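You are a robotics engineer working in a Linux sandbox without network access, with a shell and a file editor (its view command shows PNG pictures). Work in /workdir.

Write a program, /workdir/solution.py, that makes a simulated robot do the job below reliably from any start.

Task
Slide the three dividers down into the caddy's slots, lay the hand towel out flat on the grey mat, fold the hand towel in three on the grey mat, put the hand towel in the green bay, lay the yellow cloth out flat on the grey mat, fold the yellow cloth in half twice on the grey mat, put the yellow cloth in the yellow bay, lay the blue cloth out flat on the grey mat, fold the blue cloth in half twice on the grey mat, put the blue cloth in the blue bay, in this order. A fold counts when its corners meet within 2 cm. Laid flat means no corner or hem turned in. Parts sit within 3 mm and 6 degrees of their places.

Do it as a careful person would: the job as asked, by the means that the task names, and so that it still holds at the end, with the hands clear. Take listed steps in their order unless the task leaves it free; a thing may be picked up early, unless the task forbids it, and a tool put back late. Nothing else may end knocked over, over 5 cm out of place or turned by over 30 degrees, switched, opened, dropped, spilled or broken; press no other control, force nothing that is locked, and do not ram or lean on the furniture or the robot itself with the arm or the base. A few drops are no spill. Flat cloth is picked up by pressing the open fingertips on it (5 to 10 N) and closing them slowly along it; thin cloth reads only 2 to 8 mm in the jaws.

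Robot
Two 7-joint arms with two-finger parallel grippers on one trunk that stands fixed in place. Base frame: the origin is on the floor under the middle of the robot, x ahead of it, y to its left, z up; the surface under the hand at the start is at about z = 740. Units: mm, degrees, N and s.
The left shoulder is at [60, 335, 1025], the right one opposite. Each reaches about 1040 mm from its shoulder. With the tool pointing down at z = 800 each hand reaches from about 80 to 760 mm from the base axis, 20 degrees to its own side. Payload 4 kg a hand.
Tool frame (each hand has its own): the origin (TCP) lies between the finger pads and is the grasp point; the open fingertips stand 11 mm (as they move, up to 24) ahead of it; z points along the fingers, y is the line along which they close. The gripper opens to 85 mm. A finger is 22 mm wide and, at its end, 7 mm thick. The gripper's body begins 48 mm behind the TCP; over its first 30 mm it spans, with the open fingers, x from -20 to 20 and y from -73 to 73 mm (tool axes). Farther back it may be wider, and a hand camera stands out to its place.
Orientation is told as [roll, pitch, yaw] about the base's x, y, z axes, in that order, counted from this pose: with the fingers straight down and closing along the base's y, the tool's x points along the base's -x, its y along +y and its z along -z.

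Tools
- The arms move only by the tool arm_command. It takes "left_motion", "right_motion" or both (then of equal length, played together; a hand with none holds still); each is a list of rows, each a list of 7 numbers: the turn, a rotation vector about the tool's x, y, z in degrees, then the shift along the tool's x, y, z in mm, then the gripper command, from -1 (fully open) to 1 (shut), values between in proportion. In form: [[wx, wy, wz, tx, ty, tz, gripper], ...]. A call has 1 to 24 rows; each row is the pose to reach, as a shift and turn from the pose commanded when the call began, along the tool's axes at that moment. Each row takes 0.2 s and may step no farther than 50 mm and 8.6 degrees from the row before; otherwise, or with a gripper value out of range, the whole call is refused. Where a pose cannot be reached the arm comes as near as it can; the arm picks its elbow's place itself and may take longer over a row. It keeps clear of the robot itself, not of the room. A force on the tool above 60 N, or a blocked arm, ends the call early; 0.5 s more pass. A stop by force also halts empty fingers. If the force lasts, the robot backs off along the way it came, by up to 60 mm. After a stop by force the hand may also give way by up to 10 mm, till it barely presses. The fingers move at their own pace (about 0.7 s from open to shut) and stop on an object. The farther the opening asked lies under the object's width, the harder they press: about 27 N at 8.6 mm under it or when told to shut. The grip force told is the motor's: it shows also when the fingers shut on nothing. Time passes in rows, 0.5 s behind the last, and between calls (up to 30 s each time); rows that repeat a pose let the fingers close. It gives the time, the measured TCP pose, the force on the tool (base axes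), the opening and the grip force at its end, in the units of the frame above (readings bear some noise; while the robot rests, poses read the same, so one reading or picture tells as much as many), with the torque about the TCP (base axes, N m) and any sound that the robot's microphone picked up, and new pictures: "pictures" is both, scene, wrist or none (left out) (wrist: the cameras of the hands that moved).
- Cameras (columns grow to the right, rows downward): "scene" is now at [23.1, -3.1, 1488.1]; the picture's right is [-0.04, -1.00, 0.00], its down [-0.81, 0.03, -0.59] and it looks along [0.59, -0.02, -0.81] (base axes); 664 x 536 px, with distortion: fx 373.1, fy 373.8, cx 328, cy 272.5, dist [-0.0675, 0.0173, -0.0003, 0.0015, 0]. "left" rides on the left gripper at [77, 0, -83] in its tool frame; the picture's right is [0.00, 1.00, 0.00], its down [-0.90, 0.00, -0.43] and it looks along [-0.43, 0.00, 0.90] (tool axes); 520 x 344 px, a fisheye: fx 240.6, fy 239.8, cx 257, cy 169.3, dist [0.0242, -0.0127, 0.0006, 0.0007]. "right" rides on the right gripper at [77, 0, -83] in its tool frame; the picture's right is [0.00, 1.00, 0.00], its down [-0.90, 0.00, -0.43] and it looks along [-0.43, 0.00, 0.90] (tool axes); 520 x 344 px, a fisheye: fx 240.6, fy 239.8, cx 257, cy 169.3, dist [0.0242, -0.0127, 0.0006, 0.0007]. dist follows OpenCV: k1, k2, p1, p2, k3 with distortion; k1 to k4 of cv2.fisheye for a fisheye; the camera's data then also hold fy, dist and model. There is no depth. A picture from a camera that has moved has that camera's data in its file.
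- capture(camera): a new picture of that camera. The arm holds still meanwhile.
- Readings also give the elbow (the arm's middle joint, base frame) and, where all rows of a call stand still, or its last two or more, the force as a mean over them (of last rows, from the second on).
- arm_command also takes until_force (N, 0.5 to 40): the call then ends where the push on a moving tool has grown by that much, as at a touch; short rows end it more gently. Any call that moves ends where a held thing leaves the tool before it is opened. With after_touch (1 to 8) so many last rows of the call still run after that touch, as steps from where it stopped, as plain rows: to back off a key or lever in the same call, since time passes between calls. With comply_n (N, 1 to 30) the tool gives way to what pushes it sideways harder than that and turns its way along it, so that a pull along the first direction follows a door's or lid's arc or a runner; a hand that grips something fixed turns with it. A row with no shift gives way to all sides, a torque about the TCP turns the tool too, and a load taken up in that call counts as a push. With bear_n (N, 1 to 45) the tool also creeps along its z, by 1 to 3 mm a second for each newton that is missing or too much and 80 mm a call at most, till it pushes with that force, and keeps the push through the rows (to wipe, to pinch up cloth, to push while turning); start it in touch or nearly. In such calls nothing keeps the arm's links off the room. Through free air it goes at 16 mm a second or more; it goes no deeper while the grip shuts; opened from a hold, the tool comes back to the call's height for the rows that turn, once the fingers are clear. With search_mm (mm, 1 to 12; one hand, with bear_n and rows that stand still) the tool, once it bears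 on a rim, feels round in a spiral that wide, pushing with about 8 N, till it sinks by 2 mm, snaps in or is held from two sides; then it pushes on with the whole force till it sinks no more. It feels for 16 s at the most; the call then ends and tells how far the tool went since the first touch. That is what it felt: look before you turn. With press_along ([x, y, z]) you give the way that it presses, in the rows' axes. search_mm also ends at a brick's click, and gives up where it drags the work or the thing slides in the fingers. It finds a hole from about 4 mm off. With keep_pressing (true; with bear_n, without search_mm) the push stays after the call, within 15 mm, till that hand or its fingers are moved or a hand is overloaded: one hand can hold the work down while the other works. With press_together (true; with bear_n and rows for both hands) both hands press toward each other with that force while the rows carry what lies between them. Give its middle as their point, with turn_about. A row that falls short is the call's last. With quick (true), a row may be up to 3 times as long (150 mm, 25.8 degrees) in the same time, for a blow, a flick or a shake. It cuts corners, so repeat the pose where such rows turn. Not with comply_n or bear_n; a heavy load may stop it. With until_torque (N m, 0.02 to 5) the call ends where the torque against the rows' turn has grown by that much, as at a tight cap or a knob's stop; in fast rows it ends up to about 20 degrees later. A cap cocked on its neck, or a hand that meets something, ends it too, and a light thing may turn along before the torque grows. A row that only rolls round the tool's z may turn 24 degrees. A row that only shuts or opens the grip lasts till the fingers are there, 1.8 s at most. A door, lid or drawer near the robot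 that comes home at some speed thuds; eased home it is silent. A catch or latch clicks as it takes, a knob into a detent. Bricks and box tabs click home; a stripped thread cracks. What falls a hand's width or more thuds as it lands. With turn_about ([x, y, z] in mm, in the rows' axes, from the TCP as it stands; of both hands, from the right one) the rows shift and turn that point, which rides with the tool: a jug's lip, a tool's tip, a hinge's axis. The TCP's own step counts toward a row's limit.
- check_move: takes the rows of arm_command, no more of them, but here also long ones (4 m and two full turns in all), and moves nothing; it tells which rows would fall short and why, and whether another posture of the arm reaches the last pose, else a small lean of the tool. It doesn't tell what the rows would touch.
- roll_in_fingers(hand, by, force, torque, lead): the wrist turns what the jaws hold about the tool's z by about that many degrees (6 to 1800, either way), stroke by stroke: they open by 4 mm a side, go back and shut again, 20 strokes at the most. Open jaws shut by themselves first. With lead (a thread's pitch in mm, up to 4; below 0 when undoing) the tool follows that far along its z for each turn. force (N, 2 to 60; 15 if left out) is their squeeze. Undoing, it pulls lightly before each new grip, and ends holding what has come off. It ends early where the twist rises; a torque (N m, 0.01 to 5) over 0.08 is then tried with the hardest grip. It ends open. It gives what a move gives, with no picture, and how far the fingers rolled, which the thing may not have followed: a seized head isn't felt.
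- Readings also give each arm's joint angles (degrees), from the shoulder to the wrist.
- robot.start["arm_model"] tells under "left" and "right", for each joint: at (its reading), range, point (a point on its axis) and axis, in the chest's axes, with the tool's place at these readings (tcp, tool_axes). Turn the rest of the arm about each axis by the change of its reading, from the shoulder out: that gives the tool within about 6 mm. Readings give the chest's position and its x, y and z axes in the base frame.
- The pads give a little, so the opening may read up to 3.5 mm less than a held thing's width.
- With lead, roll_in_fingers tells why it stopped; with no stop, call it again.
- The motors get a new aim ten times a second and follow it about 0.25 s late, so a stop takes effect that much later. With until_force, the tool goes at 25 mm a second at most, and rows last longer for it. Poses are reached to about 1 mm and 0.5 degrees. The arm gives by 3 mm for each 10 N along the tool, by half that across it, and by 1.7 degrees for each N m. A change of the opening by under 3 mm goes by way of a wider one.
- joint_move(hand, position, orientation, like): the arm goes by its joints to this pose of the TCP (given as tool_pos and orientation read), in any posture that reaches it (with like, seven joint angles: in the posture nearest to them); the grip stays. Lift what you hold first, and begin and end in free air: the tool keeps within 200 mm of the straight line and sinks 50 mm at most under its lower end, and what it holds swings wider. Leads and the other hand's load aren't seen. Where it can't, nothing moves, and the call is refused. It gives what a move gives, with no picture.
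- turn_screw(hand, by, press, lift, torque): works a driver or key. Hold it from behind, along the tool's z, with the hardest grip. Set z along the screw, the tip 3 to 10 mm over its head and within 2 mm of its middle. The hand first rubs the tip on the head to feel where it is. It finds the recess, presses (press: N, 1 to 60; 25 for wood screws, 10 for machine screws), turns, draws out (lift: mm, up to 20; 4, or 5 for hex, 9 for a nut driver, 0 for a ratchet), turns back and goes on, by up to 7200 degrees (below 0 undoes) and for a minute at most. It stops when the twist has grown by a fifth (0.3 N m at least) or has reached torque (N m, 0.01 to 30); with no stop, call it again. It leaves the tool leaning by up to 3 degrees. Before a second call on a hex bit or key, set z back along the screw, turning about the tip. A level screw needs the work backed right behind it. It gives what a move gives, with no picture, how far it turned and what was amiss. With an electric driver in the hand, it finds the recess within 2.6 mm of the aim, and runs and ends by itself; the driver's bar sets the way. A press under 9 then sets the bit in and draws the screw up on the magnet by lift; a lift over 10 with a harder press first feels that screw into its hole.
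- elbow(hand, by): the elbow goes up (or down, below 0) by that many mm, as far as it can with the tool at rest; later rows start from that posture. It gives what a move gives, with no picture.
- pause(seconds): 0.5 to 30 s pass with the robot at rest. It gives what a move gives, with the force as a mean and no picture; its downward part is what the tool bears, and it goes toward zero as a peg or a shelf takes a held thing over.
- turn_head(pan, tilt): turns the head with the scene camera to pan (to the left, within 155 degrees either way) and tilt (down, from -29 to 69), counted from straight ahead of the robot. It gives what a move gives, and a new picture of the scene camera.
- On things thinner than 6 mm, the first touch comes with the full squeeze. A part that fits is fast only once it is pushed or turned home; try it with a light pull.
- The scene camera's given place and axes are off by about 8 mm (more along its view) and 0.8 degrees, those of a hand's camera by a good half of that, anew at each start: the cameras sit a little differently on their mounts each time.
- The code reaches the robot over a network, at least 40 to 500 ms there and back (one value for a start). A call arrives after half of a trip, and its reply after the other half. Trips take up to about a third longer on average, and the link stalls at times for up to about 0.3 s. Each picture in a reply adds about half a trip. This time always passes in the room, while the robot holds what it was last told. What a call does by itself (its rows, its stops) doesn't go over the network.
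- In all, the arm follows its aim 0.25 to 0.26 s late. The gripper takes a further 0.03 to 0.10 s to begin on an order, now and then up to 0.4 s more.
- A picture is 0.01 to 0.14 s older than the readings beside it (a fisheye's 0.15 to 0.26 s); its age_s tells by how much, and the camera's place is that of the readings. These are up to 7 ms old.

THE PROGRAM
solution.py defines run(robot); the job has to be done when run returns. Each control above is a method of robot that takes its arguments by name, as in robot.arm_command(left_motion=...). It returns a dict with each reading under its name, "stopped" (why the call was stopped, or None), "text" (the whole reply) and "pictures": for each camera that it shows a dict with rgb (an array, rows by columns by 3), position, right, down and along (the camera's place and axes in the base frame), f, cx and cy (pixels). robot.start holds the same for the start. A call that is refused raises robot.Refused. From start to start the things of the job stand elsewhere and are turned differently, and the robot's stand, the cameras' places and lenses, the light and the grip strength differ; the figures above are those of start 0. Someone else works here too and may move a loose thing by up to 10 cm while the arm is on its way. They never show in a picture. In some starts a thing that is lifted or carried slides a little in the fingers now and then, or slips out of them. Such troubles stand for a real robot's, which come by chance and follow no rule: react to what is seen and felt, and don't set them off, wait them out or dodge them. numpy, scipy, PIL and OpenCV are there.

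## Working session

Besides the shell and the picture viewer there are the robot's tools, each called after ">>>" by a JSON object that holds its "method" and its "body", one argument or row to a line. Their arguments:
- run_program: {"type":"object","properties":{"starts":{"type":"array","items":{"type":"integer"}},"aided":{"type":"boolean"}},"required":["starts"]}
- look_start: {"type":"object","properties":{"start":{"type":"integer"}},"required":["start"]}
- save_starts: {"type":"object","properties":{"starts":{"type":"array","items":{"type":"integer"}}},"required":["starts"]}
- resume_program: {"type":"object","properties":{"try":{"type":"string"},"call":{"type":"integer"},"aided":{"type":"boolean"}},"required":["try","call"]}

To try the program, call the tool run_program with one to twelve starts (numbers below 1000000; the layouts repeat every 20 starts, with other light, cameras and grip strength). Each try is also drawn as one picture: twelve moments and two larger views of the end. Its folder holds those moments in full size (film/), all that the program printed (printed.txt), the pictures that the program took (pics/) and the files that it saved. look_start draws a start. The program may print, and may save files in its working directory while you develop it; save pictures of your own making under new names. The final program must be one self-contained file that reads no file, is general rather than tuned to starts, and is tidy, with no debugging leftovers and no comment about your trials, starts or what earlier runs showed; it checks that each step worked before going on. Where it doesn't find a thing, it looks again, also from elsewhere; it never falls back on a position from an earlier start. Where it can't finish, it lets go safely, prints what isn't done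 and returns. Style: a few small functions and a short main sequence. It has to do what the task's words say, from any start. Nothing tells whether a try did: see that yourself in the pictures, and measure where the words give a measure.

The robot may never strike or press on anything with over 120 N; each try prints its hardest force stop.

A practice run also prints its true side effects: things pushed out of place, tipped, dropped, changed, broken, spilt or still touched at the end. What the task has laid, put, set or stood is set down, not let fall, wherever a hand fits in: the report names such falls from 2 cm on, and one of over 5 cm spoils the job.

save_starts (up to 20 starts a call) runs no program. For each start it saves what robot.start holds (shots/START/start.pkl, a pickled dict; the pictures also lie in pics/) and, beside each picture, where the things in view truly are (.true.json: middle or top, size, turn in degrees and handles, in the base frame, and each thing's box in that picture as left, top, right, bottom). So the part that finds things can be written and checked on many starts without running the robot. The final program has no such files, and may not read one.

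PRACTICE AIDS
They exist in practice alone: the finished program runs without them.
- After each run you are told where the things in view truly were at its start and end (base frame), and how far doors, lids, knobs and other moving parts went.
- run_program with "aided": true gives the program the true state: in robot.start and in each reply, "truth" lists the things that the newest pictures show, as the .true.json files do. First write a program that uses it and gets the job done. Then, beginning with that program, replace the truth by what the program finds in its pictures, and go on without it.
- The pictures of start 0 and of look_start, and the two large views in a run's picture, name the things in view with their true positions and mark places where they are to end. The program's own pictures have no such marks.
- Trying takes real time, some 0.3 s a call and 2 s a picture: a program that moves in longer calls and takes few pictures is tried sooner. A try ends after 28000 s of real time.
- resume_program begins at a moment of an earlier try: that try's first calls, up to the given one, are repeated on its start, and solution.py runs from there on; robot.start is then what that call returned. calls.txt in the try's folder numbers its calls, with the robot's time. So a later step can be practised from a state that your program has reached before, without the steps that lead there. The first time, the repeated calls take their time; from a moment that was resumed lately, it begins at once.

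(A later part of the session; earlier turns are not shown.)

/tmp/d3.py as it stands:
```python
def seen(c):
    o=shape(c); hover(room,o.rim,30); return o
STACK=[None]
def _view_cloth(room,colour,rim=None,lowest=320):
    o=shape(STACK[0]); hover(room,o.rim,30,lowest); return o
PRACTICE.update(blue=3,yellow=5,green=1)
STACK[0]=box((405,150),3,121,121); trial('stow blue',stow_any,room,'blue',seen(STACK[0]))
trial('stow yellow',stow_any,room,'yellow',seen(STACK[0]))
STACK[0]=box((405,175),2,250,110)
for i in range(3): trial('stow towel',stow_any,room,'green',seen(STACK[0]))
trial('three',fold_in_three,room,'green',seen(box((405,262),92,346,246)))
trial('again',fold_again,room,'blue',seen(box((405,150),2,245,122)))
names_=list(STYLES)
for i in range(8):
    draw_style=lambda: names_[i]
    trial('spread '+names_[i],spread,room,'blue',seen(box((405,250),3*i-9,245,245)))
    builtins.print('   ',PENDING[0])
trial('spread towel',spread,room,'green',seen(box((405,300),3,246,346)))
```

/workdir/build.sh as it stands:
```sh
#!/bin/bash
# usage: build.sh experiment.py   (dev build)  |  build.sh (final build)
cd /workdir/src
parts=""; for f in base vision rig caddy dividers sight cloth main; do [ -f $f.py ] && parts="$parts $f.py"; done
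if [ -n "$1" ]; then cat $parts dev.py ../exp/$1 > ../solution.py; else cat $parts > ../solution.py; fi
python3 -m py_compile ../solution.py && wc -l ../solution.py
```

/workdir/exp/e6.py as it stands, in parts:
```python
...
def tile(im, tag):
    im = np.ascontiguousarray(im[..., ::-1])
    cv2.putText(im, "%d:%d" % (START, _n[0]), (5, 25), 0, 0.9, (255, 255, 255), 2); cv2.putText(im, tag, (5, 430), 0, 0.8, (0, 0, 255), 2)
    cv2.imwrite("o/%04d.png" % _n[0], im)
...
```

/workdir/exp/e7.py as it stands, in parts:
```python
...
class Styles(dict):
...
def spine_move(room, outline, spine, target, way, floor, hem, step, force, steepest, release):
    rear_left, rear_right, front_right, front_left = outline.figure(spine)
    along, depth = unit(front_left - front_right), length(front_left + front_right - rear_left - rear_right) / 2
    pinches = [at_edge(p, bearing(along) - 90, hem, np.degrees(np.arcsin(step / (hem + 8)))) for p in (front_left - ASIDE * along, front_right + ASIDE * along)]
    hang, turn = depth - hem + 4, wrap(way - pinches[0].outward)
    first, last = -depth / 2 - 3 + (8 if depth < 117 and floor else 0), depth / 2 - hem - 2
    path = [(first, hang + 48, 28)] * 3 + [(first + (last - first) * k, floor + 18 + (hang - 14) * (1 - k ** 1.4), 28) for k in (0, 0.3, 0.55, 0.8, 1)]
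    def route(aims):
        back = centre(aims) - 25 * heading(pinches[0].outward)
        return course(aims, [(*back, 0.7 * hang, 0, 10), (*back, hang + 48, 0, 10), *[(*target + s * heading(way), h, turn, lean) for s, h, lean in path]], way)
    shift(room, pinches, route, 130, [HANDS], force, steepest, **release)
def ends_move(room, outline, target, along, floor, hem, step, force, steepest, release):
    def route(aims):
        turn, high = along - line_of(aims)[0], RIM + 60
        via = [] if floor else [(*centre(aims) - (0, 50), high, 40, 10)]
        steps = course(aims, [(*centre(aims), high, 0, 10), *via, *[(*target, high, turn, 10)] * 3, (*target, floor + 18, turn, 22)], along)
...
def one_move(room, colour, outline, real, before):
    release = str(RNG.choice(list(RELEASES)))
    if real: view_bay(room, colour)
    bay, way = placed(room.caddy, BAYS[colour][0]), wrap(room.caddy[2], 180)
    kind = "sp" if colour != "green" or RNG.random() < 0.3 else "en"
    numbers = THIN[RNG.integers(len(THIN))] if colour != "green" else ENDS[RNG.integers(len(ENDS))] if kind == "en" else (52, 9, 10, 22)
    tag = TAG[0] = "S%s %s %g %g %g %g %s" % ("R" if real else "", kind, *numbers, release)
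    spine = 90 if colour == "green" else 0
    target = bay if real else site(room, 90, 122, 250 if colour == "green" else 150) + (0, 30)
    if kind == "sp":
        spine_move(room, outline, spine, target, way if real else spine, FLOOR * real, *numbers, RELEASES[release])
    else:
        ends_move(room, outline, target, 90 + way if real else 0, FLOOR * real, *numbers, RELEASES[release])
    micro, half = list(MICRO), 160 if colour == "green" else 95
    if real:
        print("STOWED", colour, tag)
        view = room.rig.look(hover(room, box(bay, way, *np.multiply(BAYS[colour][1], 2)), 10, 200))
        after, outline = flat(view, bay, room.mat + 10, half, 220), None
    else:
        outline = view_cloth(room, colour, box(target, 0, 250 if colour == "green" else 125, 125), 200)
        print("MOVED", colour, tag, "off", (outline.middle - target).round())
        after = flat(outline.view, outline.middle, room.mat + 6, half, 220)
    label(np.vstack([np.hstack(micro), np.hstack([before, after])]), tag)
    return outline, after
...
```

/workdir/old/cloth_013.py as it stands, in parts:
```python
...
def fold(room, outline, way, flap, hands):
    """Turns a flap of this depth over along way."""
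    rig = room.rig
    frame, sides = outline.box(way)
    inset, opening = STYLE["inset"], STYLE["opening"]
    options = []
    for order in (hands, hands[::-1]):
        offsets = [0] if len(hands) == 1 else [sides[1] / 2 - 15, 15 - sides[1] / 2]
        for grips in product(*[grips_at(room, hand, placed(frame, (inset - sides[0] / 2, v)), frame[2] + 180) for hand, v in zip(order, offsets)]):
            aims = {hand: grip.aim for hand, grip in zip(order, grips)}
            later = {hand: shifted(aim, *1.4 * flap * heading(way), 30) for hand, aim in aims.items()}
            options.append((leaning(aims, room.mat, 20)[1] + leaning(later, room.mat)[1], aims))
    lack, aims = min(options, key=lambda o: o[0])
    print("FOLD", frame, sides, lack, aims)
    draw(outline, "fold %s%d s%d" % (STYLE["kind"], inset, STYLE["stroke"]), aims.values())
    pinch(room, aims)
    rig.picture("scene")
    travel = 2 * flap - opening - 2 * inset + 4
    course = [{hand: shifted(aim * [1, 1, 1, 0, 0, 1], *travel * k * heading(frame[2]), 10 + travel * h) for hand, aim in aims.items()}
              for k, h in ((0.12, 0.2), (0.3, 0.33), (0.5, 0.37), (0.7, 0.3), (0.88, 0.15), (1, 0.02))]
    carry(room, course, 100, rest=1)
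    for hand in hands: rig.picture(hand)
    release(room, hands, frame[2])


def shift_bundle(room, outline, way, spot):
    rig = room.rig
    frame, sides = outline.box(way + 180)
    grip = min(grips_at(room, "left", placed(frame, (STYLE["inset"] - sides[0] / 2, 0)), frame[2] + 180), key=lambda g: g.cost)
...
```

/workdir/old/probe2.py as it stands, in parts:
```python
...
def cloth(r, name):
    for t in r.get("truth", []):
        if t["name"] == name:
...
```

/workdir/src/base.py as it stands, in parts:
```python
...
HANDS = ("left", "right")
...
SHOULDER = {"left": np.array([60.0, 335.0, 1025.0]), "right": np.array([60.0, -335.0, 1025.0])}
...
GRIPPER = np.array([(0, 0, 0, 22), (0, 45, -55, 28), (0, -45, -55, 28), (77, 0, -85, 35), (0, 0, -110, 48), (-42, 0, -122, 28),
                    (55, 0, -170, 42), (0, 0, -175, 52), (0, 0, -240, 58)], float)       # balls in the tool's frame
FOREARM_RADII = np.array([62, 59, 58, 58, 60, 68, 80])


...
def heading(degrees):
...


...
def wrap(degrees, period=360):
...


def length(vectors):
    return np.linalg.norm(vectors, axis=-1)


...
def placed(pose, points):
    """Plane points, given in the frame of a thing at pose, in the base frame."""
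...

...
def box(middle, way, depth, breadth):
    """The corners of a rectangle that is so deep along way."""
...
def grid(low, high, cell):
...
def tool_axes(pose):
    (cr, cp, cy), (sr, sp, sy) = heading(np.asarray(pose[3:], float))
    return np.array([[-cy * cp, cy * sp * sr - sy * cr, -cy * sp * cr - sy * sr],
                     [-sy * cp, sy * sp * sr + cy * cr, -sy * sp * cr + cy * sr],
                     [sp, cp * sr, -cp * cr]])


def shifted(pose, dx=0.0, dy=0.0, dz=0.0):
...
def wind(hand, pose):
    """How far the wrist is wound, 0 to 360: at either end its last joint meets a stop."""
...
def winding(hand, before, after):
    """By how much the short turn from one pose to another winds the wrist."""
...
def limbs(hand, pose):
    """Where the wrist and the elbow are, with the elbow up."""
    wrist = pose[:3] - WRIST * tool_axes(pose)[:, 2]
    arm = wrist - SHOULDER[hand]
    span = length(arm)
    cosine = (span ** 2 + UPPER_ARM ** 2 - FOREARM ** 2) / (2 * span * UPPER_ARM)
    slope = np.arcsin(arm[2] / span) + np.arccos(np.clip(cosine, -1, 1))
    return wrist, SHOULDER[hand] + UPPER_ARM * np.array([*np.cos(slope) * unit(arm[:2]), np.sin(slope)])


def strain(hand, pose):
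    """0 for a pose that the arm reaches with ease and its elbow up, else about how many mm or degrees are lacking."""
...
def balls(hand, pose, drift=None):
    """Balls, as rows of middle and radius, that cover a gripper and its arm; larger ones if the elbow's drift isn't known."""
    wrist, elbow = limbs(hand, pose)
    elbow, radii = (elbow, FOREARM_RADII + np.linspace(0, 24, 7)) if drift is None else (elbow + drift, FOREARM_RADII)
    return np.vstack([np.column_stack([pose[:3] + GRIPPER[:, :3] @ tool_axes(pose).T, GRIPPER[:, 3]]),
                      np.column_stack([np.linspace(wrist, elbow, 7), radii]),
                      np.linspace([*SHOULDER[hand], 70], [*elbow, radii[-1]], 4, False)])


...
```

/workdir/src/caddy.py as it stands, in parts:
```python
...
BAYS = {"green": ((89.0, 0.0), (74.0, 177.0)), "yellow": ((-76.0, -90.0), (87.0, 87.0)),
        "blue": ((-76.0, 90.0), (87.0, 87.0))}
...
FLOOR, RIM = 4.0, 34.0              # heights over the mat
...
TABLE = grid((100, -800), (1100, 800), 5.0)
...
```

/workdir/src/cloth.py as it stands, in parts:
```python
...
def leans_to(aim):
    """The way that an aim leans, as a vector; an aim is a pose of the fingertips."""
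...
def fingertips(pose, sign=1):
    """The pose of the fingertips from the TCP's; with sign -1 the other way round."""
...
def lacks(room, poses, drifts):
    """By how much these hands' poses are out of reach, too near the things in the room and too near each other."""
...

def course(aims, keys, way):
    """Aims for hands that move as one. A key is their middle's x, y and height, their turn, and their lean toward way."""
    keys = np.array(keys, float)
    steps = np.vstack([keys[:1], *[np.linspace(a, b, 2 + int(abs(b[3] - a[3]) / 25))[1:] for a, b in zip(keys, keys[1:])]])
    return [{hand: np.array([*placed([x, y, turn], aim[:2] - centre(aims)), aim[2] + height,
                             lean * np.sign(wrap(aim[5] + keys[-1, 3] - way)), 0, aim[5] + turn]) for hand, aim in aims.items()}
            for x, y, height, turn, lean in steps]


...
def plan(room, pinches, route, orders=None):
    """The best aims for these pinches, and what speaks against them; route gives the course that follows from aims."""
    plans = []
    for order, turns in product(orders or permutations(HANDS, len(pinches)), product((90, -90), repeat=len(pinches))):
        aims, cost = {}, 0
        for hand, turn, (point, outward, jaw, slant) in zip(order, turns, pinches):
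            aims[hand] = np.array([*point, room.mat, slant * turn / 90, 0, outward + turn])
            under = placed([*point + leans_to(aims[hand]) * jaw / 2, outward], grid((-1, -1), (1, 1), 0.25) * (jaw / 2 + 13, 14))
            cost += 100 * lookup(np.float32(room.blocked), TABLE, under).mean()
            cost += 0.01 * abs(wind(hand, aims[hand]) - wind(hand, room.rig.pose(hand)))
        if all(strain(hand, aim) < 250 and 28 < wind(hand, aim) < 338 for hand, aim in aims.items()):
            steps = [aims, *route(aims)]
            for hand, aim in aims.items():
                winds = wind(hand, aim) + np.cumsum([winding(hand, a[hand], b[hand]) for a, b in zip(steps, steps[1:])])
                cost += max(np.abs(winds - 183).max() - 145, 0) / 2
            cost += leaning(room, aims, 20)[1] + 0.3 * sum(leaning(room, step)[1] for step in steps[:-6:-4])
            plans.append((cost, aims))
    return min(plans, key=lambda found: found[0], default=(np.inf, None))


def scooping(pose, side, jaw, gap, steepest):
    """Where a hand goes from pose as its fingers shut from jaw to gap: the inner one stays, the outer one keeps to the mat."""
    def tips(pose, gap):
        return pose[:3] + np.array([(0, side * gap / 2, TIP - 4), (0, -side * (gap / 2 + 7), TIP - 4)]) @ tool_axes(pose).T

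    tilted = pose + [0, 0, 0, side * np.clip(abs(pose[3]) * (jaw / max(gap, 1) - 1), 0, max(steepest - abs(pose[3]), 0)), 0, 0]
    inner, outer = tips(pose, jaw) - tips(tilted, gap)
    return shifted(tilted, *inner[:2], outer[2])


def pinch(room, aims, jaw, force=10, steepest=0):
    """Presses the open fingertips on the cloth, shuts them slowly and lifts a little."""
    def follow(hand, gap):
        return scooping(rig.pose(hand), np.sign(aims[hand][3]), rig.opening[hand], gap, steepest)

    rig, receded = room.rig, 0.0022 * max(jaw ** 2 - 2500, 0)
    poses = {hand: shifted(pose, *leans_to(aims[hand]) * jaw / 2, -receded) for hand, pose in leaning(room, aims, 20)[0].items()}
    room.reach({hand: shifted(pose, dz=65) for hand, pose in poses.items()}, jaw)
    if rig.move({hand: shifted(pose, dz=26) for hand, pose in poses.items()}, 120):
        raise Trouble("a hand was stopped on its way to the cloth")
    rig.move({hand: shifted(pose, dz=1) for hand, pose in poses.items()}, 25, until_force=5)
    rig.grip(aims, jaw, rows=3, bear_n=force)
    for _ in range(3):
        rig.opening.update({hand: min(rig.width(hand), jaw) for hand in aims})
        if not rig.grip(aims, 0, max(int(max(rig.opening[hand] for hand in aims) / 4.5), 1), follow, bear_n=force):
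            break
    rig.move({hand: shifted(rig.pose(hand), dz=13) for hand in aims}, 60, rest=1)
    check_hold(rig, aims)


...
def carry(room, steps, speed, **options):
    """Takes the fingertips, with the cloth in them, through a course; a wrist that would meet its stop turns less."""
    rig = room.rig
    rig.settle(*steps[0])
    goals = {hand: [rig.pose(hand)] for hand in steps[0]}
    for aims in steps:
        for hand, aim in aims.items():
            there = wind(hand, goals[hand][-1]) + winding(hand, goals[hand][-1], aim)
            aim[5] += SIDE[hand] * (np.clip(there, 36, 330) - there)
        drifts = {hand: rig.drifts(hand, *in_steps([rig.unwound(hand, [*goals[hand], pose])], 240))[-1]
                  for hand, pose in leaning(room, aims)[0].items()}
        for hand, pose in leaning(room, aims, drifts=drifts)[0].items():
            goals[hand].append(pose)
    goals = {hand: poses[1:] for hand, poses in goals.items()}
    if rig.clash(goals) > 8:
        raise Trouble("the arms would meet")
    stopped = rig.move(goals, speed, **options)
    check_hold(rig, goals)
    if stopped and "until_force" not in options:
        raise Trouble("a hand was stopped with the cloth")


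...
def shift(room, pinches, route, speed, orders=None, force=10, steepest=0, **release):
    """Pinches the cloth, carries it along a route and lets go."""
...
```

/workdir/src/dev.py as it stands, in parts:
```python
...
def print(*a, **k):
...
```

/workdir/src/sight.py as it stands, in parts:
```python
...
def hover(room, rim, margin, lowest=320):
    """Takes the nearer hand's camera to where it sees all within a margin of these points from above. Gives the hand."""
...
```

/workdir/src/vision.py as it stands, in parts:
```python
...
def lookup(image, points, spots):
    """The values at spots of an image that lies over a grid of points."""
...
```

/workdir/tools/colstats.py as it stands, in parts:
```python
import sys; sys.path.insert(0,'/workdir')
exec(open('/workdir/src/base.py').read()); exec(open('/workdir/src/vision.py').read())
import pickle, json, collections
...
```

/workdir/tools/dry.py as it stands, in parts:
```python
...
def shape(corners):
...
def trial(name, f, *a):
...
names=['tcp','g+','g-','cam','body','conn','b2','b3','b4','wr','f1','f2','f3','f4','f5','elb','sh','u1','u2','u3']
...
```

```bash
cd /workdir; cat > /tmp/d4.py <<'E'
import cProfile,pstats
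def seen(c):
    o=shape(c); hover(room,o.rim,30); return o
_lean=leaning
def leaning(room,aims,roll_cost=1.0,drifts=None):
    p,c=_lean(room,aims,roll_cost,drifts)
    if drifts and VERB:
        l=lacks(room,p,drifts); o=l[18:].reshape(20,20); i,j=np.unravel_index(o.argmax(),o.shape)
        builtins.print([p[h].round().tolist() for h in HANDS],'strain',l[:2].round(),'intr',l[2:18].max().round(),names[i],names[j],o.max().round(),(o>0).sum(),round(c))
    return p,c
VERB=1
o=seen(box((405,150),3,121,121))
trial('stow',spine_move,room,o,0,placed(room.caddy,BAYS['yellow'][0]),0,4,48,4.5,10,20,{})
VERB=0
pr=cProfile.Profile(); pr.enable()
STYLE[0]='A'
trial('spread',spread,room,'blue',seen(box((405,250),3,245,245)))
pr.disable(); pstats.Stats(pr).sort_stats('cumtime').print_stats(22)
E
python3 tools/dry.py /tmp/d4.py 2>&1 | cut -c1-170 | grep -v "^$" | tail -45
```

```text
[[389.0, 199.0, 817.0, 0.0, 13.0, 93.0], [402.0, 96.0, 815.0, 18.0, -20.0, 93.0]] strain [0. 0.] intr 0.0 cam conn 0.0 1 7
[[397.0, 199.0, 887.0, 20.0, 12.0, 93.0], [394.0, 96.0, 887.0, -2.0, -17.0, 93.0]] strain [0. 0.] intr 0.0 cam body 0.0 2 7
[[308.0, -204.0, 887.0, 14.0, 13.0, 90.0], [317.0, -305.0, 883.0, 39.0, -14.0, 90.0]] strain [0. 0.] intr 0.0 cam body 0.0 1 6
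[[308.0, -204.0, 887.0, 16.0, 15.0, 90.0], [317.0, -304.0, 883.0, 39.0, -12.0, 90.0]] strain [0. 0.] intr 0.0 cam body 0.0 2 6
[[308.0, -204.0, 887.0, 16.0, 15.0, 90.0], [317.0, -304.0, 883.0, 39.0, -12.0, 90.0]] strain [0. 0.] intr 0.0 cam body 0.0 2 6
[[308.0, -204.0, 847.0, 16.0, 15.0, 90.0], [317.0, -304.0, 843.0, 39.0, -12.0, 90.0]] strain [0. 0.] intr 0.0 cam body 0.0 2 6
[[332.0, -206.0, 835.0, 19.0, 10.0, 90.0], [340.0, -306.0, 830.0, 42.0, -20.0, 90.0]] strain [0. 0.] intr 0.0 cam body 1.0 2 7
[[349.0, -205.0, 820.0, 17.0, 12.0, 90.0], [357.0, -306.0, 815.0, 40.0, -17.0, 90.0]] strain [0. 0.] intr 0.0 cam body 0.0 2 7
[[368.0, -204.0, 801.0, 17.0, 13.0, 90.0], [376.0, -304.0, 796.0, 42.0, -13.0, 90.0]] strain [0. 0.] intr 0.0 cam body 0.0 1 6
[[384.0, -205.0, 784.0, 21.0, 13.0, 90.0], [386.0, -310.0, 781.0, 27.0, -27.0, 90.0]] strain [0. 0.] intr 0.0 cam conn 0.0 1 8
   clash 18 step 10 of 26 cam conn [357.  20. 887.  17.  13.  92.] [360. -82. 885.  16. -16.  92.] drift [array([ 44.,  65., -10.]), array([-10.,  21.,   1.])] drift0 [93
stow TROUBLE the arms would meet overlap -1 robot s 23 cpu 6.1
spread (array([282., 127.]), array([528., 372.])) overlap -5 robot s 33 cpu 9.5
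         2302335 function calls (2299624 primitive calls) in 10.859 seconds
   Ordered by: cumulative time
   List reduced from 612 to 22 due to restriction <22>
   ncalls  tottime  percall  cumtime  percall filename:lineno(function)
        1    0.000    0.000    9.480    9.480 /workdir/tools/dry.py:54(trial)
        1    0.000    0.000    9.479    9.479 <string>:1766(spread)
        1    0.000    0.000    9.477    9.477 <string>:1475(spread)
       77    0.001    0.000    6.037    0.078 <string>:5(leaning)
       77    0.004    0.000    6.036    0.078 <string>:1227(leaning)
     2086    0.043    0.000    4.932    0.002 <string>:1235(<lambda>)
     2163    0.145    0.000    4.742    0.002 <string>:1220(lacks)
        2    0.008    0.004    4.425    2.212 <string>:1267(plan)
        1    0.000    0.000    3.942    3.942 <string>:1754(spread_by_two)
        3    0.002    0.001    3.774    1.258 <string>:1322(carry)
```

```bash
cd /workdir; python3 - <<'E'
def sub(f,a,b):
    s=open(f).read(); assert s.count(a)==1,(f,a,s.count(a)); open(f,'w').write(s.replace(a,b))
b='src/base.py'
sub(b,'''    elbow, radii = (elbow, FOREARM_RADII + np.linspace(0, 24, 7)) if drift is None else (elbow + drift, FOREARM_RADII)
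    return np.vstack([np.column_stack([pose[:3] + GRIPPER[:, :3] @ tool_axes(pose).T, GRIPPER[:, 3]]),
                      np.column_stack([np.linspace(wrist, elbow, 7), radii]),
                      np.linspace([*SHOULDER[hand], 70], [*elbow, radii[-1]], 4, False)])
''','''    elbow, spare = (elbow, 24) if drift is None else (elbow + drift, 0)
    cover = np.concatenate([GRIPPER, LIMBS[:, :3] @ np.array([(*wrist, 0), (*elbow, spare), (*SHOULDER[hand], 0)])])
    cover[:len(GRIPPER), :3] = pose[:3] + GRIPPER[:, :3] @ tool_axes(pose).T
    cover[len(GRIPPER):, 3] += LIMBS[:, 3]
    return cover
''')
sub(b,'''FOREARM_RADII = np.array([62, 59, 58, 58, 60, 68, 80])
''','''# Balls along the arm: the shares that wrist, elbow and shoulder have in their middles, and their radii.
LIMBS = np.array([(1 - k / 6, k / 6, 0, radius) for k, radius in enumerate((62, 59, 58, 58, 60, 68, 80))]
                 + [(0, k / 4, 1 - k / 4, 70 + 2.5 * k) for k in range(4)])
''')
sub(b,"    return np.linalg.norm(vectors, axis=-1)","    return np.sqrt(np.square(vectors).sum(-1))")
sub(b,"    (cr, cp, cy), (sr, sp, sy) = heading(np.asarray(pose[3:], float))","    (cr, cp, cy), (sr, sp, sy) = heading(pose[3:]).tolist()")
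sub(b,"np.arccos(np.clip(cosine, -1, 1))","np.arccos(min(cosine, 1))")
c='src/cloth.py'
s=open(c).read()
a=s.index('def leaning(room'); e=s.index('def course(')
s=s[:a]+'''def leaned(aims, leans):
    """Poses that have the fingertips at their aims, with so much more roll and pitch."""
    return {hand: fingertips(aims[hand] + [0, 0, 0, *lean, 0], -1) for hand, lean in zip(aims, np.reshape(leans, (-1, 2)))}


def leaning(room, aims, roll_cost=1.5, drifts=None, start=None):
    """The least leans with which the hands can have their fingertips at these aims, and how awkward that is."""
    costs = np.tile([roll_cost / 4, 1 / 4], len(aims))
    if not lacks(room, leaned(aims, 0 * costs), drifts).any():
        return 0 * costs, 0.0
    fit = least_squares(lambda leans: np.concatenate([2 * lacks(room, leaned(aims, leans), drifts), costs * leans]),
                        start if np.any(start) else 3.0 * (costs < 1), x_scale=1.0, ftol=2e-2, max_nfev=16)
    return fit.x, length(fit.fun)


'''+s[e:]
a=s.index('    plans = []\n    for order, turns'); e=s.index('def scooping')
s=s[:a]+'''    options = []
    for order, turns in product(orders or permutations(HANDS, len(pinches)), product((90, -90), repeat=len(pinches))):
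        aims, cost = {}, 0
        for hand, turn, (point, outward, jaw, slant) in zip(order, turns, pinches):
            aims[hand] = np.array([*point, room.mat, slant * turn / 90, 0, outward + turn])
            under = placed([*point + leans_to(aims[hand]) * jaw / 2, outward], grid((-1, -1), (1, 1), 0.25) * (jaw / 2 + 13, 14))
            cost += 100 * lookup(np.float32(room.blocked), TABLE, under).mean()
            cost += 0.01 * abs(wind(hand, aims[hand]) - wind(hand, room.rig.pose(hand)))
        if all(strain(hand, aim) < 250 and 28 < wind(hand, aim) < 338 for hand, aim in aims.items()):
            steps = [aims, *route(aims)]
            for hand, aim in aims.items():
                winds = wind(hand, aim) + np.cumsum([winding(hand, a[hand], b[hand]) for a, b in zip(steps, steps[1:])])
                cost += max(np.abs(winds - 183).max() - 145, 0) / 2
            options.append((cost, steps))
    best = np.inf, None
    for cost, steps in sorted(options, key=lambda option: option[0]):
        for step, roll_cost, weight in ((steps[0], 20, 1), (steps[-1], 1.5, 0.3), (steps[-5], 1.5, 0.3)):
            cost += weight * leaning(room, step, roll_cost)[1] if cost < best[0] else 0
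        best = min(best, (cost, steps[0]), key=lambda found: found[0])
    return best


'''+s[e:]
open(c,'w').write(s)
sub(c,'''    poses = {hand: shifted(pose, *leans_to(aims[hand]) * jaw / 2, -receded) for hand, pose in leaning(room, aims, 20)[0].items()}
''','''    poses = leaned(aims, leaning(room, aims, 20)[0])
    poses = {hand: shifted(pose, *leans_to(aims[hand]) * jaw / 2, -receded) for hand, pose in poses.items()}
''')
sub(c,'''    goals = {hand: [rig.pose(hand)] for hand in steps[0]}
''','''    goals = {hand: [rig.pose(hand)] for hand in steps[0]}
    leans = np.ravel([(0, rig.pose(hand)[4]) for hand in goals])
''')
sub(c,'''                  for hand, pose in leaning(room, aims)[0].items()}
        for hand, pose in leaning(room, aims, drifts=drifts)[0].items():
''','''                  for hand, pose in leaned(aims, leans).items()}
        leans = leaning(room, aims, drifts=drifts, start=leans)[0]
        for hand, pose in leaned(aims, leans).items():
''')
sub(c,'''np.linspace(a, b, 2 + int(abs(b[3] - a[3]) / 25))[1:] for a, b in zip(keys, keys[1:])]])''',
'''np.linspace(a, b, 2 + int(max(abs(b[3] - a[3]) / 25, length(b[:2] - a[:2]) / 150)))[1:]
                                   for a, b in zip(keys, keys[1:])]])''')
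e='exp/e7.py'
sub(e,"shift(room, pinches, route, 130, [HANDS], force","shift(room, pinches, route, 130, [HANDS[::-1] if spine else HANDS], force")
sub(e,"way if real else spine, FLOOR","way + 2 * spine if real else spine, FLOOR")
sub(e,"hang, turn = depth - hem + 4, wrap(way - pinches[0].outward)","hang, turn = depth - hem + 4, wrap(way - pinches[0].outward)")
E
./build.sh e7.py; sed -i 's/^PRACTICE.update.*/PRACTICE.update(blue=4,yellow=5,green=3)/' /tmp/d3.py; cat >> /tmp/d3.py <<'E'
o=seen(box((405,175),2,250,110))
trial('towel spine',spine_move,room,o,90,np.array([405,160.]),90,0,52,9,10,22,{})
o=seen(box((405,175),2,250,110))
trial('towel spine real',spine_move,room,o,90,placed(room.caddy,BAYS['green'][0]),180,4,52,9,10,22,{})
o=seen(box((405,175),2,250,110))
trial('towel ends',ends_move,room,o,np.array([405,160.]),0,0,45,9,10,22,{})
E
time python3 tools/dry.py /tmp/d3.py 2>&1 | cut -c1-200 | grep -v "^    (" | tail -40; grep "DRY" /tmp/dry_start208/log.txt | cut -c1-130 | awk 'NR%4==1' | head -12
```

```text
1906 ../solution.py
   clash 2 step 0 of 16 conn cam [424. 205. 773. -30. -24. -87.] [430. 100. 774. -30.  14. -87.] drift [array([ 1., 46., -4.]), array([ 44., -59., -14.])] drift0 [47, 75]
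   clash 3 step 0 of 19 cam conn [424. 203. 774.  30.  18.  93.] [430.  97. 773.  30. -21.  93.] drift [array([  7.,  92., -18.]), array([  8., -10.,   2.])] drift0 [94, 13]
stow blue None overlap 3 robot s 66 cpu 7.4
   clash 5 step 0 of 23 cam conn [448. 205. 773.  35.  19.  93.] [454.  99. 773.  35. -20.  93.] drift [array([  4.,  83., -15.]), array([ 16., -23.,   0.])] drift0 [84, 28]
stow yellow None overlap 5 robot s 42 cpu 4.3
stow towel None overlap -26 robot s 39 cpu 2.8
stow towel None overlap -27 robot s 44 cpu 2.9
stow towel None overlap -25 robot s 40 cpu 3.0
three (array([282., 162.]), array([528., 278.])) overlap -6 robot s 28 cpu 2.1
again (array([344., 129.]), array([466., 251.])) overlap -4 robot s 26 cpu 2.7
   clash 3 step 17 of 32 cam cam [ 309.  435. 1009.    3.   -9.  168.] [ 500.  379. 1006.   31.   -5.  -12.] drift [array([-4.,  9., -1.]), array([ 33., -19.,  -1.])] drift0 [32, 46]
spread A (array([282., 127.]), array([528., 372.])) overlap 3 robot s 33 cpu 3.7
   clash 3 step 16 of 31 cam cam [ 310.  433. 1011.    3.   -8.  166.] [ 500.  371. 1008.   30.   -5.  -14.] drift [array([-4.,  9., -1.]), array([ 38., -22.,  -4.])] drift0 [28, 53]
spread B (array([282., 127.]), array([528., 372.])) overlap 3 robot s 34 cpu 3.8
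spread C (array([282., 127.]), array([528., 372.])) overlap -9 robot s 30 cpu 3.6
   clash 4 step 16 of 32 cam cam [309. 443. 999.   4.  -6. 167.] [498. 386. 995.  28. -10. -13.] drift [array([ 0., -2., -0.]), array([ 22., -14.,   7.])] drift0 [4, 33]
spread D (array([282., 127.]), array([528., 372.])) overlap 4 robot s 29 cpu 3.9
spread E (array([282., 127.]), array([528., 372.])) overlap -2 robot s 34 cpu 3.6
spread F (array([282., 127.]), array([528., 372.])) overlap -7 robot s 30 cpu 3.0
spread J (array([282., 127.]), array([528., 372.])) overlap -3 robot s 35 cpu 4.0
spread K (array([282., 127.]), array([528., 372.])) overlap -2 robot s 30 cpu 4.1
spread towel (array([282., 131.]), array([528., 469.])) overlap -99 robot s 25 cpu 2.3
towel spine None overlap 8 robot s 22 cpu 1.5
towel spine real None overlap -7 robot s 27 cpu 2.4
towel ends None overlap -11 robot s 23 cpu 1.8
[255 656s r66] DRY limit right [515. 140. 866. -33.  17. -90.] [ 33.  85. -24.   2.  -9. 117.  53.] 43
real	1m14.282s
user	1m11.261s
sys	0m0.648s
```

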